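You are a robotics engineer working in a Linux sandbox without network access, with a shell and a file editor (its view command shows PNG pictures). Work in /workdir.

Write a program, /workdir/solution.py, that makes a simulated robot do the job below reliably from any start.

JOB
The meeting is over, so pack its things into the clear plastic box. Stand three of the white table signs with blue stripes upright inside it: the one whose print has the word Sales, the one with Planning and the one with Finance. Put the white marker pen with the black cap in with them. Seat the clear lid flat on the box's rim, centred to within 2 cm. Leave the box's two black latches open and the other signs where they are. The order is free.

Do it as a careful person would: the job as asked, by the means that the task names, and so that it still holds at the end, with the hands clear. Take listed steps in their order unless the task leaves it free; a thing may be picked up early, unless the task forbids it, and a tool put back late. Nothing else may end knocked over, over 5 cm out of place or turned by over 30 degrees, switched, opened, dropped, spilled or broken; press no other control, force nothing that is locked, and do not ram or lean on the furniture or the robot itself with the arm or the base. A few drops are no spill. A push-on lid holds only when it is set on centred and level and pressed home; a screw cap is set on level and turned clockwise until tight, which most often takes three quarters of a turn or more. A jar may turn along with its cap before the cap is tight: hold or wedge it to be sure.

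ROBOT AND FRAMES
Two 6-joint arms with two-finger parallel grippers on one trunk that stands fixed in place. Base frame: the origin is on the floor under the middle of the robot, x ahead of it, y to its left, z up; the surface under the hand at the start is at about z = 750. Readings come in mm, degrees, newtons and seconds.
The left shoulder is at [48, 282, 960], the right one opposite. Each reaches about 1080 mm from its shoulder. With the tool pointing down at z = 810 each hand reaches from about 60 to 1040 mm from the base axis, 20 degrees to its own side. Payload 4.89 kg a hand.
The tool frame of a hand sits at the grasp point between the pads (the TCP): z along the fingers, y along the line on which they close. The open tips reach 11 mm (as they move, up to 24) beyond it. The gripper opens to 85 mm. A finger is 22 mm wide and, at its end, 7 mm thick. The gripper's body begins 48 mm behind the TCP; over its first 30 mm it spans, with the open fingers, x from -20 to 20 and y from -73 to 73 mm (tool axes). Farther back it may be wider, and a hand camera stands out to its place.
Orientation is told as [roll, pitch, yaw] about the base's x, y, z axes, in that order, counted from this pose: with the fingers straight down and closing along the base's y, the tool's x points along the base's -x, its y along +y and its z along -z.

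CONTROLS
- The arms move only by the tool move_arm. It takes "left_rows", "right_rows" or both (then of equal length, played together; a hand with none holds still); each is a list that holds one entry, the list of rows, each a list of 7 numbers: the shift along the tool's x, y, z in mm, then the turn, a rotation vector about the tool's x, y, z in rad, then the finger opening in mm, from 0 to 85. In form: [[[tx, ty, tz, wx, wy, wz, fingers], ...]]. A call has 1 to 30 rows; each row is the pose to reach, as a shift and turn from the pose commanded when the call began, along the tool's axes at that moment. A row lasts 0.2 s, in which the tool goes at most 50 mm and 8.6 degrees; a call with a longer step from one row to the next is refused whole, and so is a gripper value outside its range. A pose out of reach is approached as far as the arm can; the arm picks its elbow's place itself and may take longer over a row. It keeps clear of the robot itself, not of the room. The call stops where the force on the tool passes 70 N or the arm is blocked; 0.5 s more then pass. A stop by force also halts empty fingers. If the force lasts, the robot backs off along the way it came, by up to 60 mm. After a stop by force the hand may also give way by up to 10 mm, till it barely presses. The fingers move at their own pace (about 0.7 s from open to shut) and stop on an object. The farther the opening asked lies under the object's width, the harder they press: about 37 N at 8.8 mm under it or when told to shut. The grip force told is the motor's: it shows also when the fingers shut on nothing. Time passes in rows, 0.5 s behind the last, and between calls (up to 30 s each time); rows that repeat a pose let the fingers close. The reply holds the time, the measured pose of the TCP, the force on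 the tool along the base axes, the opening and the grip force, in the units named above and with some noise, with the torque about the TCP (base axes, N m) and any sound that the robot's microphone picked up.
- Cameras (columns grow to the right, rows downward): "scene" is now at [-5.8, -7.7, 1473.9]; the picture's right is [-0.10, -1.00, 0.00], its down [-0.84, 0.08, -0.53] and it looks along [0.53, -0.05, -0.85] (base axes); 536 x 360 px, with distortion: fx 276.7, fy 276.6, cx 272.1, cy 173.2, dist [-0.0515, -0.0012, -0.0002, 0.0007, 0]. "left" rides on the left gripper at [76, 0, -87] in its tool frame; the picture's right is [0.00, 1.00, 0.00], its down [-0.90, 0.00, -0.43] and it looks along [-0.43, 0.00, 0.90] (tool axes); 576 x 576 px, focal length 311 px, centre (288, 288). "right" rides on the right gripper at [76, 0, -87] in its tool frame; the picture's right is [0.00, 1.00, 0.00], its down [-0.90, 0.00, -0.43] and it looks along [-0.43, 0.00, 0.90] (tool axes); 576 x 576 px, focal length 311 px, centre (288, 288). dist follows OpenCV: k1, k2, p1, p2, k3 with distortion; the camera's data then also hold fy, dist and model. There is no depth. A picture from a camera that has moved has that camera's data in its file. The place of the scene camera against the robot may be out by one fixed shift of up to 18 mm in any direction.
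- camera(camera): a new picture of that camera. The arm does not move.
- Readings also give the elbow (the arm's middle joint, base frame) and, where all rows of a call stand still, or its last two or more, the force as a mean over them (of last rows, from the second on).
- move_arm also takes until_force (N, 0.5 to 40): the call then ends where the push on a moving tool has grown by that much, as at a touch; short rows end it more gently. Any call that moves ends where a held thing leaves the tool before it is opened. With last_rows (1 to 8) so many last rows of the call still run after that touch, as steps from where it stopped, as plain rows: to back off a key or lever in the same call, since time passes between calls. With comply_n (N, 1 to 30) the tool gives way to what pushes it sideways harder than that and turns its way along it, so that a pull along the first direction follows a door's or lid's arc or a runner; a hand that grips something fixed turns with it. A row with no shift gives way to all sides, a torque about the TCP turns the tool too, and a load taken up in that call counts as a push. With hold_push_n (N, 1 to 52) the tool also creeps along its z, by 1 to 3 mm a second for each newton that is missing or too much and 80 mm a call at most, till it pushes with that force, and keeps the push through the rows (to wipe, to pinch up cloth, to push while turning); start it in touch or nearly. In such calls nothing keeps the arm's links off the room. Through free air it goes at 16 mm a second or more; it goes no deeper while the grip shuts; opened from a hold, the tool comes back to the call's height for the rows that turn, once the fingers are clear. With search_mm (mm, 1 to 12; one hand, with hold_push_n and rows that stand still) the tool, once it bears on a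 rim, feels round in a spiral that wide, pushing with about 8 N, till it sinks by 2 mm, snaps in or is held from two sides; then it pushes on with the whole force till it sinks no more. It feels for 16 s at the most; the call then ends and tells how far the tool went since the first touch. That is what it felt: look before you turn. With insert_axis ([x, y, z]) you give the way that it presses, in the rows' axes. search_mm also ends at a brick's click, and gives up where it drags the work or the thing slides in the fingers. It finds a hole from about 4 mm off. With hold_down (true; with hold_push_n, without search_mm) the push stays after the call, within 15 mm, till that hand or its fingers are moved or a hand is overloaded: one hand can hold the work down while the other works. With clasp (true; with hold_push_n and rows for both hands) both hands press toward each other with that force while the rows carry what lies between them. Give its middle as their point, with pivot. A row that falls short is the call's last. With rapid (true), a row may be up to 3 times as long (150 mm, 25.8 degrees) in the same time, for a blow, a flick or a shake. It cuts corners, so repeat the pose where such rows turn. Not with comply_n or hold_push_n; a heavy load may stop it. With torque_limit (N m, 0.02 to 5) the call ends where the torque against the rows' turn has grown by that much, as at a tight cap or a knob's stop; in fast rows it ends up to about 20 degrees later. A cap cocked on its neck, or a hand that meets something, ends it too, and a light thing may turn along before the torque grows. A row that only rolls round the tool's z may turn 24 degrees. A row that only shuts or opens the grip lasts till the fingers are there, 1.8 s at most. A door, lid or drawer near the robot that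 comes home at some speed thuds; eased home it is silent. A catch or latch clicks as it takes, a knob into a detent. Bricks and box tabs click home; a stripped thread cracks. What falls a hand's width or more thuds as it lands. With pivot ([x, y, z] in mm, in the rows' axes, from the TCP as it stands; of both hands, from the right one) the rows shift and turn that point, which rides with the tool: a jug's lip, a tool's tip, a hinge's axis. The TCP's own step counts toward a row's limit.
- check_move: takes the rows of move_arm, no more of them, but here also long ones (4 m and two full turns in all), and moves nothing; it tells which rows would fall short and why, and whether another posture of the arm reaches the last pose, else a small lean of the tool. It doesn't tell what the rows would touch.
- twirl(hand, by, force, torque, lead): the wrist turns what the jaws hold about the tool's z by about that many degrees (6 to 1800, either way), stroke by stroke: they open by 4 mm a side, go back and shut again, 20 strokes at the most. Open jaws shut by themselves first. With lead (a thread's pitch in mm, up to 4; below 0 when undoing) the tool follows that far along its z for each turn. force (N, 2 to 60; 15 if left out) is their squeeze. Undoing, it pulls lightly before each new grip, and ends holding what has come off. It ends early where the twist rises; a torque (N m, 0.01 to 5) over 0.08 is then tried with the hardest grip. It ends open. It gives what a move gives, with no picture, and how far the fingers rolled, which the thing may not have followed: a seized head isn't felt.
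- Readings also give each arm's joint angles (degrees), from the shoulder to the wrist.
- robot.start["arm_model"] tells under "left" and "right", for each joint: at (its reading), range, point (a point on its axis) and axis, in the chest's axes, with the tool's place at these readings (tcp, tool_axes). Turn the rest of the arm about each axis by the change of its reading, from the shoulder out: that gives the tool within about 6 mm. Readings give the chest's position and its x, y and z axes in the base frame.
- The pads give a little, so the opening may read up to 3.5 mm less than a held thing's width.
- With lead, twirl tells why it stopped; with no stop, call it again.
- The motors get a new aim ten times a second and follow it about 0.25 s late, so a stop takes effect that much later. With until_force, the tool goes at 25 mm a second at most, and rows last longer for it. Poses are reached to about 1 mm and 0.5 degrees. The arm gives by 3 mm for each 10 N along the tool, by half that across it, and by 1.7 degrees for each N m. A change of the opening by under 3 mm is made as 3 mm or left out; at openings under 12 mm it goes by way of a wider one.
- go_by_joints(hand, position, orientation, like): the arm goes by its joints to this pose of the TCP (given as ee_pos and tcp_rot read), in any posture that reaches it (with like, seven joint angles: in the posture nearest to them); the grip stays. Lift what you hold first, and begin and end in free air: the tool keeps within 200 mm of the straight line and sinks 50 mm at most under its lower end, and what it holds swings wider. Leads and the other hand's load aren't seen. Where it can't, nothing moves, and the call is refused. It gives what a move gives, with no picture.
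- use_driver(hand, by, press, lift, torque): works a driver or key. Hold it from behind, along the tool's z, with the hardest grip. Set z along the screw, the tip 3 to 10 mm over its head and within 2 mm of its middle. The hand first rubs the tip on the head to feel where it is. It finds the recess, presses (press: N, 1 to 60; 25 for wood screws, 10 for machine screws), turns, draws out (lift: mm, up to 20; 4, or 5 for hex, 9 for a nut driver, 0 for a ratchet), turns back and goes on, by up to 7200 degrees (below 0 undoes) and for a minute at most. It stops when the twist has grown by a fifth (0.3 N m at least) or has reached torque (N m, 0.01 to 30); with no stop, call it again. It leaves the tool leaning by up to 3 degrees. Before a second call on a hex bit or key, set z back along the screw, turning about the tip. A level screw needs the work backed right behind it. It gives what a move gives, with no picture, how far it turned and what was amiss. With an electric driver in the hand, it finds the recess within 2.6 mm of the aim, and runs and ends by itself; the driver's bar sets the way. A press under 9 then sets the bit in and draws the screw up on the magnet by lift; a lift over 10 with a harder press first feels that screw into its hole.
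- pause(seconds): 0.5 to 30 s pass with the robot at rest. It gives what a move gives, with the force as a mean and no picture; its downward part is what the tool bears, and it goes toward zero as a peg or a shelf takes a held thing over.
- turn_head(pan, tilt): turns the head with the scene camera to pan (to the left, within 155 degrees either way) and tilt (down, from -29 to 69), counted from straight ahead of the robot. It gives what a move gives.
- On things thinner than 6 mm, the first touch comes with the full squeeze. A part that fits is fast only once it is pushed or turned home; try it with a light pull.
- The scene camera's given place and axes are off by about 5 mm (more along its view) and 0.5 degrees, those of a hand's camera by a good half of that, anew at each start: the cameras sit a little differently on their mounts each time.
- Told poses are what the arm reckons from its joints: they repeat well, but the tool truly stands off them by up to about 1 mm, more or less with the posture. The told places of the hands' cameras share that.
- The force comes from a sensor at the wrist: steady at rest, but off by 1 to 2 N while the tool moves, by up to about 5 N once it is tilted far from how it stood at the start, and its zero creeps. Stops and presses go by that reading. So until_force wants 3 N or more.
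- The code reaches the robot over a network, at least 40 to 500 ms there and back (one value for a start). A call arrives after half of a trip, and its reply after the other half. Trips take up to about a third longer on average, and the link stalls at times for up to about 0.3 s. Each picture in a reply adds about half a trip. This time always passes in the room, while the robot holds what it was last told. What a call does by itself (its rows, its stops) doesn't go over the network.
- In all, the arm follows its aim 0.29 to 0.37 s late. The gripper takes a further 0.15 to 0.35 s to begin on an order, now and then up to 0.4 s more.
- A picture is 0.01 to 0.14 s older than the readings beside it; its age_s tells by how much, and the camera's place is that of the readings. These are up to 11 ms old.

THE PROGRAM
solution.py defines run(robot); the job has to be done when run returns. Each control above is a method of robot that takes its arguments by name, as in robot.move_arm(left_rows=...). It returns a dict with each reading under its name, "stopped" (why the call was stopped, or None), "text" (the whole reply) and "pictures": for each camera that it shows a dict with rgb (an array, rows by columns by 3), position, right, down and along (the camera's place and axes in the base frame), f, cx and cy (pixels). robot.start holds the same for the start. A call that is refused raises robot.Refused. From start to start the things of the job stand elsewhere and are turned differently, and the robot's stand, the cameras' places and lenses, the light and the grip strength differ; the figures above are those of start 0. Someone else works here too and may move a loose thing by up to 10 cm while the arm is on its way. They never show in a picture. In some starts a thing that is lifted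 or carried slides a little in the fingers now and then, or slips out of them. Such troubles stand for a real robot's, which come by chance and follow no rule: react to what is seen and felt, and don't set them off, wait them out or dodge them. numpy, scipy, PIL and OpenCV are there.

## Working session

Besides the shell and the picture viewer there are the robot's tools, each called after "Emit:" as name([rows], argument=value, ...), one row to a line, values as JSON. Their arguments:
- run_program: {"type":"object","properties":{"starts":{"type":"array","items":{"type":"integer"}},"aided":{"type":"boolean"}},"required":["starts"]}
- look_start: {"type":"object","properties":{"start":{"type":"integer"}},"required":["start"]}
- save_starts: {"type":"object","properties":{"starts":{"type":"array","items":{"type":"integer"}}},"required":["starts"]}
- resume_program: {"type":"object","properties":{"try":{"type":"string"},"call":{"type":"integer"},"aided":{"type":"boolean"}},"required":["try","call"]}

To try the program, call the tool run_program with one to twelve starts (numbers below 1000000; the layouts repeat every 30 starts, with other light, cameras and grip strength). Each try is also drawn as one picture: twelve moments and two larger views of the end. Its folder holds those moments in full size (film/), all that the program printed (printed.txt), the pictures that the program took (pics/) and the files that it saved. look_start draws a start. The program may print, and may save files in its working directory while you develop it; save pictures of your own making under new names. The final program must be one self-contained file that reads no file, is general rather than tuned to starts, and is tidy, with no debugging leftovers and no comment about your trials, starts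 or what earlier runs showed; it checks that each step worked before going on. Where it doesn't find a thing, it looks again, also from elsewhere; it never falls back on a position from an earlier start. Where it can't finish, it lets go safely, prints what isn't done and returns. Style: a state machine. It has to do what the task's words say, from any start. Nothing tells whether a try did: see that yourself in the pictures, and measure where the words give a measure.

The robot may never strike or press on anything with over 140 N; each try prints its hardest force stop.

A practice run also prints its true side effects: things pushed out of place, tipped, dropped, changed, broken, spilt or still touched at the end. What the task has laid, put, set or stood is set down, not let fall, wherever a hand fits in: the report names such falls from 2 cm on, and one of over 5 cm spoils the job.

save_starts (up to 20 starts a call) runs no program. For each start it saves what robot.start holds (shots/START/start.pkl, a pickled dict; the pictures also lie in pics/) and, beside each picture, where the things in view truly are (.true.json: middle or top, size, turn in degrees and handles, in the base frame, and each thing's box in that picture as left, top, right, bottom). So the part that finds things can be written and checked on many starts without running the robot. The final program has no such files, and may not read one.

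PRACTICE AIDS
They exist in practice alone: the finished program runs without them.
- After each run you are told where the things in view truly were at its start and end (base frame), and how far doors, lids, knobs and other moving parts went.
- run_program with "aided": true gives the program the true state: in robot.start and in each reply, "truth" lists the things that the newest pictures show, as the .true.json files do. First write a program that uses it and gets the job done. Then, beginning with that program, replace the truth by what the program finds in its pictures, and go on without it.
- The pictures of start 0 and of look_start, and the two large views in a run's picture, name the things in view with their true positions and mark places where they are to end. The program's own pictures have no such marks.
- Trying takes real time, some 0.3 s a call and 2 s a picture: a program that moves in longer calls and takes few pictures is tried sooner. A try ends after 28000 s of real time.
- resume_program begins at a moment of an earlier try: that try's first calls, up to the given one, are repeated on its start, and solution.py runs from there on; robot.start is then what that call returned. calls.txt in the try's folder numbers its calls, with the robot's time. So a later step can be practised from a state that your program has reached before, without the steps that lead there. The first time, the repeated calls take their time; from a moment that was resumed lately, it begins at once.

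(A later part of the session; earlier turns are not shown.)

```bash
cd /workdir && cat src/p6*
```

```text
# ---------------------------------------------------------------- the job

WORKSPACE = (150, 950, -900, 850)
SURVEY_HEIGHT = DESK + 440
# x, y, pitch and yaw of the hand
SURVEY = {"left": [(330, 320, -5, 0), (520, 500, -10, -90), (660, 380, 20, 0), (600, 200, -25, 0), (520, 130, -10, 90)],
          "right": [(330, -380, -5, 0), (520, -520, -10, 90), (660, -400, 20, 0), (600, -330, -25, 0),
                    (520, -200, -10, -90)]}
SURVEY_SHIFTS = [(0, 0, 0), (60, 80, 25), (-40, -80, -25), (40, -40, 40), (-30, 50, -40)]
# distance and slant of a close look
CLOSE_LOOK = {"sign": (290, 50), "pen": (300, 10), "lid": (400, 10), "box": (430, 10)}
WIDE_LOOK = {"sign": (450, 28), "pen": (450, 28), "lid": (600, 15), "box": (600, 15)}
SIGN_SPACING = 64.0
OTHER_SIGN = "other sign"
MAX_TRIES, MAX_SEARCHES, MAX_PLACES, MAX_SETBACKS, MAX_STEPS = 12, 3, 2, 30, 600


class State(enum.Enum):
    START = enum.auto()
    SURVEY = enum.auto()
    CHOOSE = enum.auto()
    INSPECT = enum.auto()
    SEARCH = enum.auto()
    PLAN = enum.auto()
    APPROACH = enum.auto()
    TAKE = enum.auto()
    CARRY = enum.auto()
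    SET_DOWN = enum.auto()
    RECOVER = enum.auto()
    FINISH = enum.auto()
    DONE = enum.auto()


class Job:
    """The state machine. Each state is the method of its name, and returns the next state."""

    def __init__(self, robot):
        self.link = Link(robot)
        self.arms = [Arm(self.link, "left"), Arm(self.link, "right")]
        self.box, self.lid, self.pen, self.screen = (
            Thing(kind, np.eye(4), kind, lost=True) for kind in ("box", "lid", "pen", "screen"))
        self.things = [self.box, self.lid, self.pen, self.screen, Thing("stand", standing(0, 0, 0))]
        self.planner = Planner(self.arms, self.things, self.screen)
        self.arm = self.arms[0]     # the one that may be away from its parking pose
        self.subject = None         # the thing that is being dealt with
        self.just_seen = None
        self.transfer = None
        self.into_box = True
        self.way_out = []
        self.surveys = 0

    def run(self):
        state, steps, setbacks = State.START, 0, 0
        while state is not State.DONE:
            steps += 1
            if steps > MAX_STEPS or setbacks > MAX_SETBACKS:
                state = State.FINISH
            try:
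                state = getattr(self, state.name.lower())()
            except Exception as setback:
                print(f"Setback in {state.name}: {setback}")
                setbacks += 1
                state = State.DONE if state is State.FINISH else State.RECOVER
        left = self.undone()
        print("Not done: " + "; ".join(left) + "." if left else "All is packed and the lid is seated.")

    # ---- what is known

    @property
    def signs(self):
        return [thing for thing in self.things if thing.kind == "sign"]

    @property
    def wanted_signs(self):
        return [sign for sign in self.signs if sign.name in WORDS]

    @property
    def contents(self):
        """What has to go into the box, as far as it has been found."""
        return [self.pen] + self.wanted_signs

    def in_box(self, thing):
        points = apply(inverse(self.box.frame), thing.points())
        return bool((np.abs(points[:, :2]) < MOUTH_HALF).all() and points[:, 2].max() < BOX_RIM - 10)

    def stands_in_box(self, sign):
        return self.in_box(sign) and lean(sign.frame) < 5

    def done(self, thing):
        """Whether the thing was set down and seen in its place. A sign must also leave room for the others."""
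        if self.box.lost or thing.lost or thing.doubted or not thing.placed:
            return False
        local = inverse(self.box.frame) @ thing.frame
        if thing is self.lid:
            return bool(np.hypot(*local[:2, 3]) < 8 and abs(local[2, 3] - LID_SEAT) < 4 and lean(local) < 1.5)
        if thing is self.pen:
            return self.in_box(thing)
        ends = apply(local, [(-SIGN_HALF, 0, 0), (SIGN_HALF, 0, 0)])[:, 1]
        in_line = bool(np.abs(ends - SIGN_SPACING * round(ends.mean() / SIGN_SPACING)).max() < 14)
        return self.stands_in_box(thing) and (in_line or all(map(self.stands_in_box, self.wanted_signs)))

    def packed(self):
        return sum(self.done(thing) for thing in self.contents) == len(WORDS) + 1

    def undone(self):
        packed = [thing.name for thing in self.contents if self.done(thing)]
        left = [f"the {word} sign is not standing in the box" for word in WORDS if word not in packed]
        left += ["the pen is not in the box"] * (self.pen.name not in packed)
        return left + ["the lid is not seated on the box"] * (not self.done(self.lid))

    def rank(self, thing):
        """First what has fallen over or onto the box, from the top down, then the pen; last what keeps failing."""
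        points = apply(inverse(self.box.frame), thing.points())
        astray = lean(thing.frame) > 5 or (np.abs(points[:, :2]) < RIM_HALF).all(1).any()
        return thing.tries // 5, -thing.middle[2] * astray, thing is not self.pen, thing.tries

    def goals(self, thing):
        """Costs and frames of the places at which the thing should end."""
        if not self.into_box:
            return self.planner.free_places(thing)
        if thing is self.lid:
            return [(0, self.box.frame @ shift(z=LID_SEAT))]
        floor = self.box.frame @ shift(z=BOX_FLOOR)
        if thing is self.pen:
            return [(abs(across) / 10, floor @ standing(end * 110, across, 90, 0))
                    for end in (-1, 1) for across in (0, -20, 20)]
        return [(abs(abs(along) - 35) / 8, floor @ shift(along, slot * SIGN_SPACING))
                for along in (-35, 35, -45, 45, -20, 20, 0) for slot in (-1, 0, 1)]

    def update(self, thing, frame):
        """Take over a newly seen frame. What stands in the box goes along with it, and rests on its floor."""
        if thing is self.box and not thing.lost:
            travel = displacement(thing, Thing("box", frame))
            frame = frame @ turn("z", 180 * round((heading(thing.frame) - heading(frame)) / 180))
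            for other in self.contents + [self.lid]:
                if travel > 8 and other.placed and apart(other.frame, thing.frame) < RIM_HALF[0]:
                    other.frame = frame @ inverse(thing.frame) @ other.frame
                    other.doubted |= travel > 30
        thing.frame, thing.lost = frame, False
        if thing in self.contents and not self.box.lost and self.in_box(thing):
            thing.frame = shift(z=max(0, DESK + BOX_FLOOR - thing.lowest)) @ frame

    def covered(self):
        """Whether the lid lies on the box or leans against it."""
        if self.lid.lost or self.box.lost:
            return False
        points = apply(inverse(self.box.frame), self.lid.points())
        return bool(((np.abs(points[:, :2]) < RIM_HALF).all(1) & (points[:, 2] > 60)).any())

    def possible(self, thing):
        """False for what would lie in the desk or on its head, and for a lid that dips into the box or floats."""
        if thing.lowest < DESK - 15 or lean(thing.frame) > 150:
            return False
        if thing.kind != "lid" or self.box.lost:
            return True
        points = apply(inverse(self.box.frame), thing.points())
        over = points[(np.abs(points[:, :2]) < FLOOR_HALF).all(1), 2]
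        return over.min() > BOX_RIM - 30 if len(over) else thing.lowest < DESK + 25

    def readable(self, sign, view):
        """Whether the view shows the whole line of the sign's print, near enough and with nothing in front of it."""
        return (view.legibility(sign) > 0.5 and view.shares(sign).min() > 0.95
                and not self.planner.hidden(sign, view.eye, [PRINT_LINE]))

    def sight(self, thing, view, strictness=1.0):
        """The thing as the view shows it near its last place, or None. A sign is best known by its word."""
        signs = [sign for sign in self.signs if sign.name and not sign.lost and sign is not thing]
        toward_eye = thing.face * np.sign((view.eye - thing.middle) @ thing.face)
        view = view.without([sign for sign in signs if (sign.middle - thing.middle) @ toward_eye > 0])
        alone = view.without(signs) if thing.kind == "sign" else view
        same = Thing(thing.kind, thing.frame)
        settle([view, *thing.views], same)
        if thing.kind == "sign" and lean(thing.frame) > 5:
            found = [upended([view, *thing.views], same)]
        else:
            found = spot([view], thing.kind, [attitude(thing.frame)], around(thing, 115), signs)
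        merits = {}
        for other in filter(self.possible, found + [same]):
            word, by_word = None, False
            if thing.name in WORDS:
                word = read(view, other)
                by_word = word or (self.readable(other, view) and not self.stands_in_box(other))
            if word == thing.name if by_word else strength([alone], other) >= strictness * PROOF[thing.kind]:
                merits[other] = strength([view], other) + 0.04 * (other is same) + 0.12 * bool(word)
        return max(merits, key=merits.get, default=None)

    def mixed_up(self, thing, view):
        """If another of the three signs is found in this one's place, change their names over."""
        word = read(view, thing) if thing.name in WORDS else None
        for other in self.wanted_signs:
            if other is not thing and other.name == word:
                other.name, thing.name = thing.name, other.name
                other.placed = thing.placed = other.placed and thing.placed
                other.doubted = thing.doubted = True
                return True
        return False

    # ---- moves

    def drive(self, arm, goal):
        ways = self.planner.routes(arm, arm.aim, arm.unwound(goal), max(arm.opening, arm.width))
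        for way in itertools.islice(ways, 3):
            if arm.reaches(way):
                arm.follow(way)
                return True
        return False

    def travel(self, arm, goal, opening=OPEN):
        """Bring the empty hand to the goal, the other arm being parked first. False if there is no way."""
        if arm is not self.arm:
            if not self.drive(self.arm, self.arm.park):
                return False
            self.arm = arm
        arm.opening = opening
        return self.drive(arm, goal)

    def look(self, thing, distance, slant):
        for arm, pose in self.planner.looks(thing, distance, slant)[:12]:
            if self.travel(arm, pose):
                return View(arm.picture(), arm)
        return None

    def lose_load(self):
        """What the hand held has left it, and has to be searched for from there."""
        thing, self.arm.load = self.arm.load, None
        thing.frame, thing.lost = self.arm.frame @ inverse(self.transfer.grip.hold), True
        thing.forget_looks()

    def let_go(self):
        """Lower what the hand holds until it rests on something or the arm goes no lower, and open the fingers."""
        arm = self.arm
        start = arm.aim
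        with contextlib.suppress(Setback):
            arm.feel(at_height(start, DESK + 15), 8)
        self.lose_load()
        arm.grip(self.transfer.grip.opening)
        arm.follow([start], 25)

    # ---- states

    def start(self):
        for arm in self.arms:
            arm.follow([arm.park])
        return State.SURVEY

    def survey(self):
        """Look over the whole desk with both hands' cameras for all that is missing; have other signs read anew."""
        dx, dy, spin = SURVEY_SHIFTS[self.surveys]
        self.surveys += 1
        views, pads = [], []
        for arm in self.arms:
            pictures, mounts = [], []
            for x, y, pitch, yaw in SURVEY[arm.name]:
                if self.travel(arm, np.array([x + dx, y + dy, SURVEY_HEIGHT, 0, pitch, yaw + spin])):
                    pictures.append(arm.picture())
                    mounts.append(inverse(arm.frame) @ camera_frame(pictures[-1]))
            if pictures and not arm.lens_steps.any():
                arm.mount = np.mean(mounts, 0)
                pads.append(calibrate(arm, pictures))
            views += [View(picture, arm) for picture in pictures]
        if not views:
            raise Setback("no picture of the desk could be taken")
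        if self.screen.lost:
            screen = spot(views, "screen", [shift(z=DESK)], (650, 1050, -200, 250))[0]
            if support(views, screen) < PROOF["screen"]:
                return State.CHOOSE
            self.update(self.screen, screen.frame)
            self.things.append(Thing("shelf", screen.frame @ shift(*SHELF_PLACE)))
        for thing in [self.box, self.lid] + self.contents:
            if thing.lost:
                thing.forget_looks()
                self.rediscover(thing, views, WORKSPACE)
                thing.searches = MAX_SEARCHES if thing.lost else 0
        if len(self.wanted_signs) < len(WORDS):
            known = [sign for sign in self.signs if not sign.lost]
            for sign in known:
                if sign.name == OTHER_SIGN:
                    sign.name, sign.tries = "", sign.tries + 1
            self.things += distinct(views, spot(views, "sign", [shift(z=DESK)], WORKSPACE, known, 9), known)
        if len(pads) == len(self.arms):
            plain = [thing for thing in [self.box, self.lid, *self.signs]
                     if not thing.lost and strength(views, thing) > 0.3]
            fit(sightings(views, plain) + pads, plain, (1.5, 0), arms=self.arms)
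        return State.CHOOSE

    def rediscover(self, thing, views, region):
        """Take the likeliest place of a lost thing from the views. A close look has to confirm it."""
        known = [other for other in self.planner.obstacles(thing) if other.kind == thing.kind]
        views, proof = [view.without(known) for view in views], PROOF[thing.kind]

        plain = spot(views, thing.kind, fallen_rests(thing.kind) if thing.tries else [shift(z=DESK)], region, known, 3)
        askew = []
        if thing is self.lid and not self.box.lost:
            if not any(strength(views, other) > 1.3 * proof and self.possible(other) for other in plain):
                askew = sift(views, "lid", "outline", leaning_lids(self.box))
        elif thing.kind == "sign" and region is not WORKSPACE and len(views) > 1:
            askew = sift(views, "sign", "sign", tumbled_signs(views, region))
            askew += [upended(views, other) for other in askew]

        def merit(other):
            errors = sum(displacement(other, wrong) < 15 for wrong in thing.mistakes)
            return support(views, other) * (1 if other in plain else 0.9) / 2 ** errors

        found = [other for other in plain + askew
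                 if merit(other) > proof and strength(views, other) > 0.5 * proof and self.possible(other)]
        if found:
            self.update(thing, max(found, key=merit).frame)
            thing.doubted = thing is self.box or thing.tries > 0

    def choose(self):
        """Decide what to do next: find, confirm, or move something."""
        can_survey = self.surveys < len(SURVEY_SHIFTS)
        if self.screen.lost:
            return State.SURVEY if can_survey else State.FINISH
        active = [thing for thing in [self.box, self.lid] + self.contents if thing.tries < MAX_TRIES]
        missing = [thing for thing in active if thing.lost and not self.covered()]
        for self.subject in missing:
            if self.subject.searches < MAX_SEARCHES:
                return State.SEARCH
        for self.subject in sorted(self.signs, key=lambda sign: -sign.place[1]):
            if not self.subject.name:
                return State.INSPECT
        if can_survey and (missing or len(self.wanted_signs) < len(WORDS)):
            return State.SURVEY
        active = [thing for thing in active if not thing.lost]
        if self.box not in active or not self.undone():
            return State.FINISH
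        for self.subject in active:
            if self.subject.doubted:
                return State.INSPECT
        todo = [self.lid] if self.packed() or self.covered() else [t for t in self.contents if not self.done(t)]
        todo = [thing for thing in todo if thing in active]
        if not todo:
            return State.FINISH
        self.subject = min(todo, key=self.rank)
        return State.PLAN if self.subject is self.just_seen else State.INSPECT

    def inspect(self):
        """Take a close look at the subject to confirm and refine its place, and read it if it is a new sign."""
        thing, self.just_seen = self.subject, None
        for _ in range(2):
            view = self.look(thing, *CLOSE_LOOK[thing.kind])
            if view is None:
                break
            thing.eyes.append(view.eye)
            seen = self.sight(thing, view)
            if seen is None:
                if self.mixed_up(thing, view):
                    return State.CHOOSE
                continue
            thing.rechecked = thing.rechecked and displacement(seen, thing) < 8
            self.update(thing, seen.frame)
            if not thing.name:
                word = read(view, thing)
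                if word and word not in [sign.name for sign in self.signs]:
                    thing.name = word
                elif self.readable(thing, view):
                    break
                else:
                    continue
            thing.forget_looks()
            thing.doubted, self.just_seen = False, thing
            return State.CHOOSE
        if thing.name:
            thing.mistakes.append(Thing(thing.kind, thing.frame))
            thing.lost, thing.tries = True, thing.tries + 1
        elif view is None or seen or thing.tries:
            thing.name = OTHER_SIGN
        else:
            self.things.remove(thing)
        return State.CHOOSE

    def search(self):
        """Look for a lost thing round the place where it was last, from new sides each time."""
        thing = self.subject
        thing.searches += 1
        thing.vanished_at = thing.vanished_at or tuple(thing.middle[:2])
        area = Thing("pen", standing(*thing.vanished_at, 30 * thing.searches, DESK + 40), eyes=thing.eyes)
        for _ in range(4):
            view = self.look(area, *WIDE_LOOK[thing.kind])
            if view:
                thing.eyes.append(view.eye)
                thing.views.append(view)
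        if thing.views:
            self.rediscover(thing, thing.views, around(area, 300))
            thing.doubted, thing.eyes = True, thing.eyes if thing.lost else []
        return State.CHOOSE

    def plan(self):
        """Choose arm, grip and goal. What cannot go straight into the box is first put on a free part of the desk."""
        thing, self.just_seen = self.subject, None
        thing.tries += 1
        ready = thing is not self.lid or self.packed()
        ways = [(True, False)] * ready + [(False, True)] * (thing.kind == "sign") + [(False, False)]
        for snug, (self.into_box, by_foot) in itertools.product((False, True), ways):
            self.transfer = self.planner.transfer(thing, self.goals(thing), by_foot, snug)
            if self.transfer:
                return State.APPROACH
        thing.tries += MAX_TRIES // 4
        return State.CHOOSE

    def approach(self):
        """Go over the thing, see that it is still there, and bring the open fingers round it."""
        plan, thing = self.transfer, self.subject
        arm, peek = plan.arm, plan.hover
        thing.misses.append(plan.grasp)
        if thing.kind == "sign":
            poses = [moved(plan.hover, *(side * thing.frame[:2, 1])) for side in (0, -75, 75)]
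            poses = [pose for pose in poses if self.planner.path_room(arm, [plan.hover, pose], 40) >= MARGIN] or [peek]
            eyes = [apply(frames_of(pose), arm.mount[:3, 3]) for pose in poses]
            peek = poses[int(np.argmax([min(0.0016, legibility(eye, thing)) for eye in eyes]))]
        if not self.travel(arm, peek, plan.opening):
            return State.CHOOSE
        view = View(arm.picture(), arm)
        seen = self.sight(thing, view)
        changed = displacement(seen, thing) > 8 if seen else strength([view], thing) < 0.7 * PROOF[thing.kind]
        if changed and not thing.rechecked:
            thing.rechecked = True
            thing.misses.pop()
            return State.CHOOSE
        arm.follow([plan.hover], 25)
        if not arm.reaches([plan.grasp, *plan.exit]):
            return State.CHOOSE
        self.way_out = [plan.hover]
        up = thing.frame[:3, 2] if thing is self.lid else -frames_of(plan.grasp)[:3, 2]
        if thing is self.lid:
            touched = arm.feel(moved(plan.grasp, *(14 * up)), 5) or arm.feel(moved(plan.grasp, *(-12 * up)), 3, 1.5)
        else:
            touched = arm.feel(plan.grasp, 5)
        if touched and (arm.aim[:3] - plan.grasp[:3]) @ up > (4.5 if thing is self.lid else 8):
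            raise Setback(f"the fingers met something before they were round the {thing.name}")
        if touched and thing is not self.lid:
            arm.play(np.array([moved(arm.aim, *(3.2 * up))] * 2))
        return State.TAKE

    def take(self):
        """Shut the fingers, check the grip and lift. The pen is taken as deep as what it lies on allows."""
        plan, thing, arm = self.transfer, self.subject, self.arm
        if thing is self.pen:
            arm.grip(SNUG_OPENING["pen"])
            arm.feel(backed(arm.aim, -9), step=1.2)
        arm.grip(0)
        if not -2.5 < arm.width - HELD_WIDTH[thing.kind] < (6 if plan.grip.by_foot else 3):
            arm.grip(plan.opening)
            raise Setback(f"the fingers did not close on the {thing.name}")
        thing.misses, thing.mistakes, thing.searches = [], [], 0
        thing.placed = thing.rechecked = False
        arm.load, arm.load_width, self.way_out = thing, min(arm.width, HELD_WIDTH[thing.kind]), plan.exit[-1:]
        arm.follow(plan.exit, 20, 4)
        self.way_out = []
        return State.CARRY

    def carry(self):
        """Bring the thing over its goal, and see that the box is still there."""
        plan, thing, arm = self.transfer, self.subject, self.arm
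        options = self.planner.settings(arm, thing, plan.grip, arm.aim, self.goals(thing))
        options = [option for option in options
                   if all(np.linalg.norm(option[2][:3] - pose[:3]) > 80 for pose in plan.barred)]
        ways = ((goal, setting, way) for _, goal, setting in options[:20]
                for way in self.planner.carries(arm, thing, plan.grip.hold, arm.aim, goal, setting)
                if arm.reaches(way))
        plan.goal, plan.setting, way = next(ways, (None, None, None))
        if way is None:
            raise Setback(f"there is no free way for the {thing.name}")
        arm.follow(way, 24, 5)
        if not arm.reaches([moved(plan.setting, z=-8), *plan.retreat(plan.setting, arm.aim)]):
            plan.barred.append(plan.setting)
            return State.CARRY
        if self.into_box:
            view = View(arm.picture(), arm)
            seen = self.sight(self.box, view, 0.7)
            if seen and displacement(seen, self.box) > 10 and support([view], seen) > support([view], self.box) + 0.1:
                self.update(self.box, seen.frame)
                return State.CARRY
        return State.SET_DOWN

    def set_down(self):
        """Lower the thing until it rests, let go and draw back."""
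        plan, thing, arm = self.transfer, self.subject, self.arm
        self.way_out = [arm.aim]
        if thing is self.lid and self.into_box:
            self.hook_lid()
        else:
            arm.feel(moved(plan.setting, z=9))
            arm.feel(moved(plan.setting, z=-12), step=1.5)
        if arm.aim[2] - plan.setting[2] > 35:
            raise Setback(f"the {thing.name} met something above its place")
        arm.load = None
        thing.frame, thing.placed, thing.doubted = plan.goal, True, True
        if self.into_box:
            last = thing is not self.lid and all(other.placed for other in self.contents)
            for other in [self.box] + self.wanted_signs * last:
                other.doubted = True
        self.way_out = plan.retreat(arm.aim, self.way_out[0])
        arm.grip(RIGHTING_OPENING if plan.grip.by_foot else plan.grip.opening - 4)
        for speed in (4, 15, 25) if plan.grip.by_foot else (25,):
            arm.follow(self.way_out[:1], speed)
            self.way_out.pop(0)
        return State.CHOOSE

    def hook_lid(self):
        """Work the far skirt of the lid down over the rim, draw the box square with it, and lower the near side."""
        plan, arm = self.transfer, self.arm
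        tool = frames_of(plan.setting)
        far = plan.goal[:3, 3] - tool[:3, 3]
        axes = plan.goal @ turn("z", 90 * round((np.degrees(np.arctan2(far[1], far[0])) - heading(plan.goal)) / 90))
        axes[:3, 3] = tool[:3, 3]

        def pose(ahead, aside, up, tilt):
            frame = axes @ shift(ahead, aside, up) @ turn("y", tilt) @ inverse(axes) @ tool
            return arm.unwound(pose_of(frame))

        arm.follow([pose(5, 0, 55, 5)], 10, 2)
        arm.feel(pose(5, 0, 20, 5), 6)
        for ahead, aside, tilt in ((5, 5, 5.3), (4, -5, 5.6), (3, 3, 6), (0, 1, 6), (-10, 1, 6), (-8, 1, 5.5)):
            arm.feel(pose(ahead, aside, 20, tilt), 12, 3)
        if not arm.feel(pose(-8, 1, 2, 1), 6, 2):
            arm.feel(pose(-8, 1, -6, 0), 5, 1.5)

    def recover(self):
        """Get clear after a setback and doubt all near the hand. What it still holds goes to a free place."""
        arm, self.just_seen = self.arm, None
        for thing in [self.box, self.lid] + self.contents:
            sheltered = thing is not self.lid and self.done(thing) and (thing is self.pen or self.subject is self.lid)
            if apart(thing.frame, arm.frame) < 200 + EXTENTS[thing.kind] and not sheltered:
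                thing.doubted = True
        if arm.load is not None and not arm.holding:
            self.lose_load()
            self.link.call("pause", seconds=1.5)
        rise = 30 if arm.aim[2] < SURVEY_HEIGHT else 0
        ways = [self.way_out] + [[moved(arm.aim, x, y, rise)] for x, y in ((0, 0), (30, 0), (0, 30), (0, -30))]
        self.way_out = []
        arm.follow(next((way for way in ways if way and arm.reaches(way)), ways[1]), 20)
        if arm.load is None:
            return State.CHOOSE
        plan = self.transfer
        plan.setbacks += 1
        if plan.setbacks <= MAX_PLACES:
            plan.barred += [plan.setting] * (plan.setting is not None)
            self.into_box = False
            return State.CARRY
        self.let_go()
        return State.CHOOSE

    def finish(self):
        """Put down what is still held, and take the hands clear."""
        if self.arm.holding:
            self.let_go()
        self.arm.load = None
        if not self.drive(self.arm, self.arm.park):
            self.arm.follow([at_height(self.arm.aim, SURVEY_HEIGHT)], 20)
        return State.DONE


def run(robot):
    Job(robot).run()
```

```bash
cd /workdir && cat src/p3_plan.py
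```

```text
# ---------------------------------------------------------------- planning

MARGIN, SNUG_MARGIN = 7.0, 2.0
CARRY_HEIGHT = DESK + BOX_RIM + 45
LOW_CARRY, EDGE_ROOM = 33.0, 160.0
HELD_WIDTH = {"sign": 4.0, "pen": 2 * PEN_RADIUS, "lid": RIDGE_WIDTH}
SNUG_OPENING = {"sign": 24.0, "pen": 26.0, "lid": 38.0}
LOOK_HEIGHT = DESK + 175
SIGHT = np.array([0.0, -0.26, 0.9656])
OPACITY = {"sign": 25, "pen": 0, "lid": 4, "box": 6, "screen": 40, "shelf": 40, "stand": 40}
PRINT_LINE = 0.5
LID_ROLL = 16.0
RIGHTING_TILT, RIGHTING_OPENING = 26.0, 12.0


@dataclass
class Grip:
    """A way to take a thing. Both frames are the tool's in the thing's: as the fingers shut, and when lifted."""
    cost: float
    opening: float
    reach: np.ndarray
    hold: np.ndarray
    by_foot: bool = False


def sign_grips():
    """Pinches of the top edge and, for a sign that has fallen over, of the foot."""
    for along, flip, pitch in itertools.product(
            (0, -30, 30, -60, 60, -80, 80, -90, 90), (0, 180), (0, -15, 15, -30, 30, -42, 42)):
        hand, cost = turn("z", flip) @ turn("y", pitch) @ DOWN, abs(along) / 12 + abs(pitch) / 8
        for roll in (0, -10, 10, -18, 18, -26, 26, -33, 33, -38, 38):
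            edge, pads = shift(along, 0, SIGN_TOP - 15), hand @ shift(z=-10 if roll else 0)
            yield Grip(cost + abs(roll) / 2.2, 34.0, edge @ turn("x", roll) @ pads, edge @ pads)
        for side, roll in itertools.product((-1, 1), (0, 10, 20, 30, -10, -20)) if abs(pitch) <= 15 else ():
            overlap = 14 - 11 * np.sin(np.radians(abs(pitch)))
            edge = shift(along, side * (SIGN_FOOT - overlap / 2), 2) @ turn("x", -90 * side)
            pads = hand @ shift(z=overlap / 2 - tip_reach(4))
            reach = edge @ turn("x", -side * roll) @ pads
            yield Grip(cost + max(roll / 2.2, -roll), 30.0, reach, edge @ pads, by_foot=True)


def pen_grips():
    """Grips across the pen, with the fingertips just clear of what it lies on."""
    for along, flip, pitch, roll in itertools.product(
            (0, -18, 18, -36, 36, -50, 50), (0, 180), (0, -15, 15, -30, 30, -45, 45), (0, -8, 8, -14, 14, -19, 19)):
        hand = turn("x", roll) @ turn("z", flip) @ turn("y", pitch) @ DOWN
        corners = [(x, y, 0) for x in (-11, 11) for y in (-23, 23)]
        beyond = (PEN_RADIUS - 1.0 + apply(hand, corners)[:, 2].min()) / -hand[2, 2]
        tool = shift(along, 0, PEN_RADIUS) @ hand @ shift(z=beyond - tip_reach(2 * PEN_RADIUS))
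        yield Grip(abs(along) / 9 + abs(pitch) / 7 + abs(roll) / 2.5, 34.0, tool, tool)


def lid_grips():
    """Pinches of the ridge round the lid. The outer finger reaches its lower edge, so that the lid does not droop."""
    for side, flip, along in itertools.product((0, 90, 180, 270), (0, 180), (0, -30, 30, -60, 60)):
        edge = LID_HALF[0 if side % 180 else 1] - RIDGE_WIDTH / 2
        tool = shift(along, edge, 11) @ turn("x", -LID_ROLL) @ DOWN
        outer_tip = apply(tool, [0, RIDGE_WIDTH / 2 + 2, tip_reach(RIDGE_WIDTH)])[2]
        tool = turn("z", side) @ tool @ shift(z=outer_tip / -tool[2, 2]) @ turn("z", flip)
        yield Grip(abs(along) / 3 + (25 if side % 180 else 0), 42.0, tool, tool)


def side_steps():
    """Level ways, straight or round one corner, to a place at which a thing may be raised."""
    for x, y in itertools.product(range(-140, 141, 35), range(-440, 441, 40)):
        if x or y:
            yield np.array([(x, y)], float)
        if abs(x) > 50 and abs(y) > 100:
            yield np.array([(0, y), (x, y)], float)


SIDE_STEPS = list(side_steps())
GRIPS = {"sign": list(sign_grips()), "pen": list(pen_grips()), "lid": list(lid_grips())}


@dataclass
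class Plan:
    """How one arm takes a thing and where it sets it down."""
    arm: Arm
    thing: Thing
    grip: Grip
    opening: float
    grasp: np.ndarray
    hover: np.ndarray = None
    exit: list = None
    goal: np.ndarray = None
    setting: np.ndarray = None
    barred: list = field(default_factory=list)  # setting poses that are out of reach or have failed
    setbacks: int = 0

    def retreat(self, start, over):
        """The way of the opened hand from where it let go; it slides off a foot before it rises."""
        return [backed(start, 25), backed(start, 50), moved(backed(start, 50), z=170)] if self.grip.by_foot else [over]


def riding(frames, points):
    return points @ frames[:, :3, :3].transpose(0, 2, 1) + frames[:, None, :3, 3]


def least_gap(points, radii, things):
    """For each row of balls, their least distance from the things."""
    distance = np.full(points.shape[0] * points.shape[1], 500.0)
    for thing in things:
        distance = np.minimum(distance, thing.distance(points.reshape(-1, 3)))
    return (distance.reshape(points.shape[:2]) - radii).min(1)


def tightness(room):
    return 0.7 * np.maximum(0.0, 16 - room)


class Planner:
    """Chooses grips, places and ways that keep an arm and its load clear while the other arm is parked."""

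    def __init__(self, arms, things, screen):
        self.arms, self.things, self.screen = arms, things, screen
        self.partner_body = {arm: spatial.KDTree(other.parked_body()) for arm, other in zip(arms, arms[::-1])}

    def obstacles(self, target=None):
        return [thing for thing in self.things if thing is not target and not thing.lost]

    def inside_desk(self, points):
        """How far each point lies within the desk's edges."""
        level = apply(inverse(self.screen.frame), points)[..., :2]
        return np.minimum(level - DESK_LOW, DESK_HIGH - level).min(-1)

    def clearance(self, arm, poses, opening, target=None, hold=None):
        """Free room at each pose, far below zero out of reach.

        The fingers may touch the target; with a hold, the target rides along with the hand
        and has to stay over the desk.
        """
        frames = frames_of(np.atleast_2d(poses))
        lower, upper, reached, _ = arm.links(frames)
        room = np.full(len(frames), -1000.0)
        if not reached.any():
            return room
        frames, lower, upper = frames[reached], lower[reached], upper[reached]
        others = self.obstacles(target)
        hand, fingers = hand_balls(opening, arm.mount[:3, 3]), finger_balls(opening)
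        palms, tips = riding(frames, hand[:, :3]), riding(frames, fingers[:, :3])
        above_tips = fingers[:, 2] < fingers[:, 2].max() - 1
        gaps = [least_gap(palms, hand[:, 3], self.obstacles() if hold is None else others),
                least_gap(tips[:, above_tips], fingers[above_tips, 3], others),
                least_gap(lower, LINK_RADIUS, others),
                (palms[..., 2] - hand[:, 3]).min(1) - DESK,
                (tips[..., 2] - fingers[:, 3]).min(1) - DESK + 20,
                lower[..., 2].min(1) - LINK_RADIUS - DESK]
        body = [palms[:, hand[:, 3] > 15], lower]
        if hold is not None:
            load = BALLS[target.kind]
            points = riding(frames @ inverse(hold), load[:, :3])
            gaps.append(least_gap(points, load[:, 3], others))
            gaps.append(np.linalg.norm(points[:, ::3, None] - upper[:, None], axis=3).min((1, 2)) - LINK_RADIUS - 30)
            gaps.append(self.inside_desk(points.mean(1)) + 10)
            body.append(points[:, ::3])
        gaps.append(self.partner_body[arm].query(np.concatenate(body, 1))[0].min(1) - 2 * LINK_RADIUS - 25)
        room[reached] = np.minimum.reduce(gaps)
        return room

    def path_room(self, arm, waypoints, opening, target=None, hold=None):
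        return self.clearance(arm, sample_path(waypoints, 12, 4), opening, target, hold).min()

    def routes(self, arm, start, goal, opening, target=None, hold=None):
        """The free ways from the start to the goal as lists of waypoints, the shortest first."""
        ends = self.clearance(arm, [start, goal], opening, target, hold)
        if ends[1] < -2:
            return
        wanted = min(20.0, ends[1] - 2, max(ends[0], -20) - 2)
        ways = [[goal]]
        for height in max(start[2], goal[2]) + np.array([0, 50, 110, 190]):
            up, over = at_height(start, height), at_height(goal, height)
            ways.append([up, over, goal])
            for back in (70, 170):
                ways.append([moved(up, x=-back), moved(over, x=-back), moved(goal, x=-back), goal])
                ways.append([moved(start, x=-back), moved(up, x=-back), over, goal])
            for x in (480, 600):
                ways.append([up, np.r_[x, arm.side * 220, height, (start[3:] + goal[3:]) / 2], over, goal])
        for way in ways:
            if hold is not None:
                way = about([start, *way], inverse(hold)[:3, 3])
            if self.path_room(arm, [start, *way], opening, target, hold) >= wanted:
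                yield way

    def hidden(self, thing, eye, heights=(0.15, 0.55)):
        """How much stands between the eye and the thing, at these parts of its height."""
        points = apply(thing.frame, [(along * EXTENTS[thing.kind], 0, up * HEIGHTS[thing.kind])
                                     for along in np.linspace(-0.6, 0.6, 5) for up in heights])
        rays = (eye + (points - eye) * np.linspace(0.1, 0.9, 30)[:, None, None]).reshape(-1, 3)
        return sum(OPACITY[other.kind] * np.mean((other.distance(rays) < 5).reshape(30, -1).any(0))
                   for other in self.obstacles(thing))

    def looks(self, thing, distance, slant):
        """Arms and free poses whose camera sees the thing's face at about this slant, the best first."""
        sights = []
        for bearing, elevation in itertools.product(np.arange(0, 360, 22.5) + heading(thing.frame), range(42, 83, 8)):
            toward = (turn("z", bearing) @ turn("y", -elevation))[:3, 0]
            eye = thing.middle + distance * toward
            hidden = self.hidden(thing, eye) if thing.name else 5 * self.hidden(thing, eye, [PRINT_LINE])
            stale = sum(15 * max(0, 1 - np.linalg.norm(eye - old) / (0.9 * distance)) for old in thing.eyes)
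            cost = (abs(np.degrees(np.arccos(abs(toward @ thing.face))) - slant) / 4 + max(0, 50 - elevation) / 6
                    + 3 * abs(toward @ thing.frame[:3, 0]) + hidden + stale)
            sights.append((cost, bearing, eye, toward))
        sights.sort(key=lambda sight: sight[0])
        options = []
        for arm in self.arms:
            costs, poses = [], []
            for (cost, bearing, eye, toward), spin in itertools.product(sights[:48], range(0, 360, 45)):
                frame = turn("z", bearing + spin) @ DOWN
                line = frame[:3, :3] @ arm.mount[:3, :3] @ SIGHT
                axis = np.cross(toward, line)
                angle = np.arctan2(np.linalg.norm(axis), -toward @ line)
                frame[:3, :3] = Rotation.from_rotvec(axis / np.sinc(angle / np.pi)).as_matrix() @ frame[:3, :3]
                frame[:3, 3] = eye - frame[:3, :3] @ arm.mount[:3, 3]
                costs.append(cost + np.degrees(angle) / 12)
                poses.append(pose_of(frame))
            for cost, pose, room in zip(costs, poses, self.clearance(arm, poses, OPEN)):
                if room >= 25 and pose[2] >= LOOK_HEIGHT:
                    pose = arm.unwound(pose)
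                    travel = np.linalg.norm(pose[:3] - arm.aim[:3]) / 250 + abs(pose[5] - arm.aim[5]) / 60
                    options.append((cost + travel, arm, pose))
        return [option[1:] for option in sorted(options, key=lambda option: option[0])]

    def free_places(self, thing):
        """Costs and frames of roomy places on the desk at which the thing could be put down."""
        frames = np.array([self.screen.frame @ standing(x, y, yaw, 0) for x in range(-660, 500, 60)
                           for y in range(150, 560, 50) for yaw in range(0, 180, 30)])
        points = riding(frames, BALLS[thing.kind][::2, :3])
        room = np.minimum(least_gap(points + [0, 0, 5], 0, self.obstacles(thing)), self.inside_desk(points).min(1))
        costs = np.linalg.norm(frames[:, :2, 3] - thing.place[:2], axis=1) / 100 + np.maximum(0, 90 - room) / 8
        return [(costs[k], frames[k]) for k in np.argsort(costs) if room[k] >= 30][:250]

    def settings(self, arm, thing, grip, start, goals):
        """Cost, goal and hand's pose for each free way to set the held thing down, the best first."""
        attitudes = [np.eye(4)]
        if grip.by_foot:
            attitudes = [tipped(np.sign(grip.hold[1, 3]) * RIGHTING_TILT)]
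        elif thing.kind == "pen":
            attitudes = [shift(z=PEN_RADIUS) @ turn("x", roll) @ shift(z=-PEN_RADIUS) for roll in range(-27, 28, 9)]
        options = []
        for (cost, goal), flip, attitude in itertools.product(goals, (0, 180), attitudes):
            tool = goal @ turn("z", flip) @ attitude @ grip.hold
            slant = abs(np.degrees(np.arcsin(tool[2, 1]))) if thing.kind == "pen" else 0
            if slant < 20:
                options.append((cost + slant / 5, goal, pose_of(tool)))
        if not options:
            return []
        poses = arm.unwound([pose for _, _, pose in options], start)
        rises = np.array([CARRY_HEIGHT - goal[2, 3] for _, goal, _ in options])
        low = moved(poses, z=30 if thing.kind == "lid" else 12 * grip.by_foot)
        opening = RIGHTING_OPENING if grip.by_foot else grip.opening - 4
        room = self.clearance(arm, low, opening, thing, grip.hold)
        for part in (0.5, 1.0):
            free = room >= MARGIN - 2
            if free.any():
                raised = poses[free] + np.outer(part * rises[free], [0, 0, 1, 0, 0, 0])
                room[free] = np.minimum(room[free], self.clearance(arm, raised, opening, thing, grip.hold))
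        found = [(cost + tightness(free) + abs(pose[5] - start[5]) / 60, goal, pose)
                 for (cost, goal, _), pose, free in zip(options, poses, room) if free >= MARGIN - 2]
        return sorted(found, key=lambda option: option[0])

    def carries(self, arm, thing, hold, start, goal, setting):
        """The free ways that bring the held thing over its goal."""
        top = moved(setting, z=CARRY_HEIGHT - goal[2, 3])
        return self.routes(arm, start, top, HELD_WIDTH[thing.kind], thing, hold)

    def transfer(self, thing, goals, by_foot, snug):
        """The cheapest plan that takes the thing to one of the goals, or None. A snug one needs less room."""
        grips = [grip for grip in GRIPS[thing.kind] if grip.by_foot == by_foot]
        opening, margin = (SNUG_OPENING[thing.kind], SNUG_MARGIN) if snug else (grips[0].opening, MARGIN)
        frames = thing.frame @ np.array([grip.reach for grip in grips])
        poses = np.array([pose_of(frame) for frame in frames])
        costs = np.array([grip.cost for grip in grips])
        for miss in thing.misses:
            costs += 10 * np.maximum(0, 1 - np.linalg.norm(np.c_[poses[:, :3] - miss[:3],
                                                                 wrap(poses[:, 3:] - miss[3:])], axis=1) / 30)
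        ranked = []
        for arm in self.arms:
            room = self.clearance(arm, poses, opening, thing)
            total = costs + (1 + 5 * snug) * tightness(room) + np.linalg.norm(thing.place[:2] - arm.base[:2]) / 150
            ranked += [(total[k], k, arm) for k in np.flatnonzero((room >= margin) & (frames[:, 2, 2] < -0.3))]
        best, best_cost, cheapest_goal = None, np.inf, min((cost for cost, _ in goals), default=np.inf)
        for cost, k, arm in sorted(ranked, key=lambda entry: entry[0])[:40 if len(goals) > 50 else 400]:
            if cost + cheapest_goal >= best_cost:
                break
            plan = Plan(arm, thing, grips[k], opening, arm.unwound(poses[k]))
            settings = [s for s in self.settings(arm, thing, plan.grip, plan.grasp, goals) if cost + s[0] < best_cost]
            if settings and self.add_approach(plan, margin) and self.add_exit(plan):
                for extra, goal, setting in settings[:3]:
                    if next(self.carries(arm, thing, plan.grip.hold, plan.exit[-1], goal, setting), None):
                        plan.goal, plan.setting, best, best_cost = goal, setting, plan, cost + extra - 1.5
                        break
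        return best

    def add_approach(self, plan, margin):
        """Find a pose over the thing from which the open hand can go straight to it."""
        slanted = backed(plan.grasp, min(110 / -frames_of(plan.grasp)[2, 2], 170))
        for hover in (slanted, moved(plan.grasp, z=110)):
            if self.path_room(plan.arm, [hover, plan.grasp], plan.opening, plan.thing) >= margin - 1:
                plan.hover = hover
                return True
        return False

    def add_exit(self, plan):
        """Find a way to bring the gripped thing up to carrying height. Near the desk's edge it is kept low."""
        thing, grasp = plan.thing, plan.grasp
        level = pose_of(thing.frame @ plan.grip.hold)
        level[5] = grasp[5] + wrap(level[5] - grasp[5])
        rise = max(CARRY_HEIGHT - thing.lowest, 45)
        ways, costs = [[moved(level, z=25), moved(level, z=rise)]], [0.0]
        for legs in SIDE_STEPS:
            near = legs[0] * min(1, 110 / np.linalg.norm(legs[0]))
            ways.append([moved(grasp, *near / 6, 8), moved(grasp, *near / 2, 24),
                         *(moved(level, *leg, LOW_CARRY) for leg in legs), moved(level, *legs[-1], rise)])
            costs.append(2 + 2 * len(legs) + np.linalg.norm(legs[-1]) / 40)
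        ends = np.array([way[-2:] for way in ways])
        costs += 0.3 * np.maximum(0, EDGE_ROOM - self.inside_desk(thing.middle + ends[:, 1, :3] - level[:3]))
        held = HELD_WIDTH[thing.kind], thing, plan.grip.hold
        first, best = self.clearance(plan.arm, grasp, *held)[0], np.inf

        def lack(room):
            return max(0, 12 - np.min(room))

        for k in np.argsort(costs):
            if costs[k] + 3 * lack(first) >= best:
                break
            low, high = self.clearance(plan.arm, ends[k], *held)
            if high < MARGIN or costs[k] + 3 * lack(low) >= best:
                continue
            room = self.clearance(plan.arm, sample_path([grasp, *ways[k]], 10, 4), *held)
            cost = costs[k] + 3 * lack(room) + lack(room[len(room) // 2:])
            if cost < best and room.min() > min(first, 0) - 5:
                plan.exit, best = ways[k], cost
        return plan.exit is not None
```

```bash
cd /workdir && cat dev/trace.py; echo ------; cat dev/replay.py; echo ------; cat dev/fake.py | head -150; cat py
```

```text
# ======== development trace (not part of the final program)
import sys,time,builtins,traceback,pickle
def log(*a):
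    with open('log.txt','a') as f: builtins.print(*a,file=f)
def print(*a): log('PRINT',*a); builtins.print(*a)
def fr(F): return '(%.0f %.0f %.0f h%.0f l%.1f)'%(*F[:3,3],heading(F),lean(F))
class Spy:
    def __init__(s,robot):
        s.r=robot; s.start=robot.start; s.Refused=robot.Refused; s.n=0; s.truth=robot.start.get('truth',[]); s.t=0; s.prev={}
    def __getattr__(s,name):
        def f(**kw):
            r=getattr(s.r,name)(**kw); s.n+=1; s.t=r.get('time_s') or s.t
            if 'truth' in r: s.truth=r['truth']
            ex={k:r[k] for k in r if k not in s.start and 'joints allow' not in k and 'mean force' not in k and k!='taken' and k!='stops so far' and 'stopped in' not in k}
            if name=='check_move':
                if 'every row is in reach' not in r['text']: log('      CHECK',r['text'][:200].replace('\n',' '))
            elif r['stopped'] or ex:
                h='left' if 'left_rows' in kw else 'right'
                log('      #%d'%s.n,name,np.round(r[h+'_ee_pos'],1).tolist(),'w',r[h+'_gripper_width'],'F',r[h+'_ft_force'],(r['stopped'] or '')[:70],ex or '')
            return r
        return f
NAMES={'sign':'table sign','pen':'marker pen','lid':'clear box lid','box':'clear storage box'}
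def versus(job,th):
    c=[t for t in job.link.robot.truth if t['name']==NAMES.get(th.kind)]
    if not c: return ''
    m=th.middle if th.kind!='pen' else apply(th.frame,[-9,0,9.5])
    t=min(c,key=lambda t:np.linalg.norm(t['centre']-m))
    yaw=t['yaw']+(90 if th.kind=='pen' else 0)
    return 'err %s yaw%+.1f truetilt %s'%(np.round(m-t['centre'],1).tolist(),wrap(heading(th.frame)-yaw,180),t['tilt'])
def traced(name):
    inner=getattr(Job,name)
    def f(self):
        t0=time.process_time(); sp=self.link.robot; n0=sp.n
        try: out=inner(self)
        except Setback: log('#%d-%d t%.0f'%(n0,sp.n,sp.t),name.upper(),self.subject and self.subject.name,'-> setback'); raise
        except Exception: log(traceback.format_exc()); raise
        th=self.subject; more=''
        if name=='survey': more=' '.join('%s%s'%(t.name or '?',fr(t.frame)) for t in self.things if not t.lost and t.kind not in('stand','shelf'))+' lens '+str([a.lens_steps.round(2).tolist() for a in self.arms])
        elif name in('inspect','search'): more='%s %s doubt=%d lost=%d done=%d %s'%(th.name,fr(th.frame),th.doubted,th.lost,self.done(th),versus(self,th))
        elif name=='plan': p=self.transfer; more='%s %s'%(th.name,p and (p.arm.name,p.grasp.round().tolist(),'foot' if p.grip.by_foot else '','box' if self.into_box else 'DESK',fr(p.goal),len(p.exit)))
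        elif name=='choose': return out
        log('#%d-%d t%.0f cpu%.1f'%(n0,sp.n,sp.t,time.process_time()-t0),name.upper(),more,'' if out is State.CHOOSE else '->'+out.name)
        return out
    setattr(Job,name,f)
for _s in State:
    if _s is not State.DONE: traced(_s.name.lower())
_sight=Job.sight
SIGHTS=[]
def sight(self,thing,view,*a):
    r=_sight(self,thing,view,*a); o=r or thing
    SIGHTS.append(dict(n=self.link.robot.n,width=view.arm.width,index=self.things.index(thing),things=[(t.kind,t.frame,t.name,t.lost) for t in self.things],truth=self.link.robot.truth,result=r and r.frame,state=sys._getframe(1).f_code.co_name))
    log('    sight #%d'%self.link.robot.n,thing.name,'ok' if r else 'NO','str %.2f share %.2f'%(strength([view],o),view.shares(o).mean()),'moved %.1f'%displacement(o,thing),('leg %.2f %s'%(view.legibility(o),np.round(list(word_scores(view,o).values()),2)) if thing.kind=='sign' else ''),fr(o.frame) if displacement(o,thing)>5 else '')
    return r
Job.sight=sight
_red=Job.rediscover
REDS=[]
def rediscover(self,thing,views,region):
    if thing.tries: REDS.append(dict(n=self.link.robot.n,views=[(v.arm.name,v.told,v.n) for v in views],region=region,index=self.things.index(thing),things=[(t.kind,t.frame,t.name,t.lost) for t in self.things],truth=self.link.robot.truth))
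    _red(self,thing,views,region)
Job.rediscover=rediscover
_picture=Arm.picture
def picture(self):
    p=dict(_picture(self)); p['n']=self.link.robot.n; return p
Arm.picture=picture
_vinit=View.__init__
def vinit(self,picture,arm,with_hand=False):
    _vinit(self,picture,arm,with_hand); self.n=picture.get('n')
View.__init__=vinit
_hook=Job.hook_lid
def hook(self):
    _hook(self); log('    hooked at',(self.arm.pose-self.transfer.setting).round(1).tolist())
Job.hook_lid=hook
_play=Arm.play
def play(self,poses,**o):
    try:
        a0=self.aim; r=_play(self,poses,**o)
        if not r and not o:
            with open('drift.txt','a') as f: builtins.print(self.link.robot.n,self.name,int(self.load is not None),round(np.linalg.norm(poses[-1][:3]-a0[:3])),*(self.pose-self.aim).round(2),file=f)
        return r
    except Setback as e:
        if 'reach' in str(e): log('   SHORT',poses[-1].round(),self.pose.round(),self.link.last[self.name+'_joint angles'],self.link.last['text'][:300].replace('\n',' '))
        raise
Arm.play=play
HOOK=[]
def run(robot):
    job=Job(Spy(robot))
    for h in HOOK: h(job)
    try: job.run()
    except Exception: log(traceback.format_exc()); builtins.print('CRASH',traceback.format_exc()[-600:])
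    pickle.dump({a.name:(a.mount,a.lens_steps,a.lens_error) for a in job.arms},open('lens.pkl','wb'))
    pickle.dump(SIGHTS,open('sights.pkl','wb')); pickle.dump(REDS,open('reds.pkl','wb'))
------
from fake import *
NAMES={'sign':'table sign','pen':'marker pen','lid':'clear box lid','box':'clear storage box'}
def miss(th,truth):
    c=[t for t in truth if t['name']==NAMES.get(th.kind)]
    if not c: return None,None
    m=th.middle if th.kind!='pen' else apply(th.frame,[-9,0,9.5])
    t=min(c,key=lambda t:np.linalg.norm(t['centre']-m)); yaw=t['yaw']+(90 if th.kind=='pen' else 0)
    e=m-t['centre']+[0,0,{'box':2}.get(th.kind,0)]
    return float(np.linalg.norm(e)+abs(np.radians(wrap(heading(th.frame)-yaw,180)))*EXTENTS[th.kind]*.5),t
def job_of(rec):
    j=Job(FR(0)); j.things[:]=[Thing(k,f,n,lost=l) for k,f,n,l in rec['things']]; j.box,j.lid,j.pen,j.screen=j.things[:4]
    return j,j.things[rec['index']]
def records(pats,name='sights'):
    for pat in pats:
        for d in sorted(glob.glob('/workdir/runs/%s/%s.pkl'%(pat,name))):
            r=d.split('/')[-2]; A=arms_of(r)
            for rec in pickle.load(open(d,'rb')): rec['run']=r; rec['arms']=A; yield rec
------
from pics import *
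import time
class FR:
    class Refused(Exception): pass
    def __init__(s,n): s.start=pickle.load(open(f'/workdir/shots/{n%30}/start.pkl','rb'))
def truths(n):
    out=[]
    for f in glob.glob(f'/workdir/shots/{n%30}/**/*.true.json',recursive=True):
        d=json.load(open(f)); d=d if isinstance(d,list) else d.get('things',d)
        for t in d:
            if not any(o['name']==t['name'] and np.linalg.norm(np.array(o['centre'])-t['centre'])<20 for o in out if 'centre' in o and 'centre' in t): out.append(t)
    return out
def world(n):
    j=Job(FR(n)); T=truths(n)
    by=lambda name:[t for t in T if t['name']==name]
    b=by('clear storage box')[0]; j.update(j.box,standing(*b['centre'][:2],b['yaw']))
    l=by('clear box lid')[0]; j.update(j.lid,standing(*l['centre'][:2],l['yaw']))
    p=by('marker pen')[0]; dx,dy=p['centre'][0]-558,p['centre'][1]-530
    j.update(j.pen,standing(567+dx,530+dy,0)); j.update(j.screen,standing(889+dx,72+dy,90))
    j.things.append(Thing('shelf',j.screen.frame@shift(*SHELF_PLACE)))
    S=sorted(by('table sign'),key=lambda t:-t['centre'][0])
    S=[s for s in S if s['centre'][1]<550]
    fin=max(S,key=lambda t:t['centre'][1]+(-1000 if t is S[0] else 0))
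    for s in S: j.things.append(Thing('sign',standing(*s['centre'][:2],s['yaw']),'Sales' if s is S[0] else 'Finance' if s is fin else 'Planning'))
    j.things.append(Thing('sign',standing(700+dx,700+dy,-76),'other sign'))
    for a in j.arms: a.aim=a.park.copy()
    j.by={t.name:t for t in j.things}
    return j
#!/bin/bash
PYTHONPATH=/workdir/dev:$PYTHONPATH exec python "$@"
```

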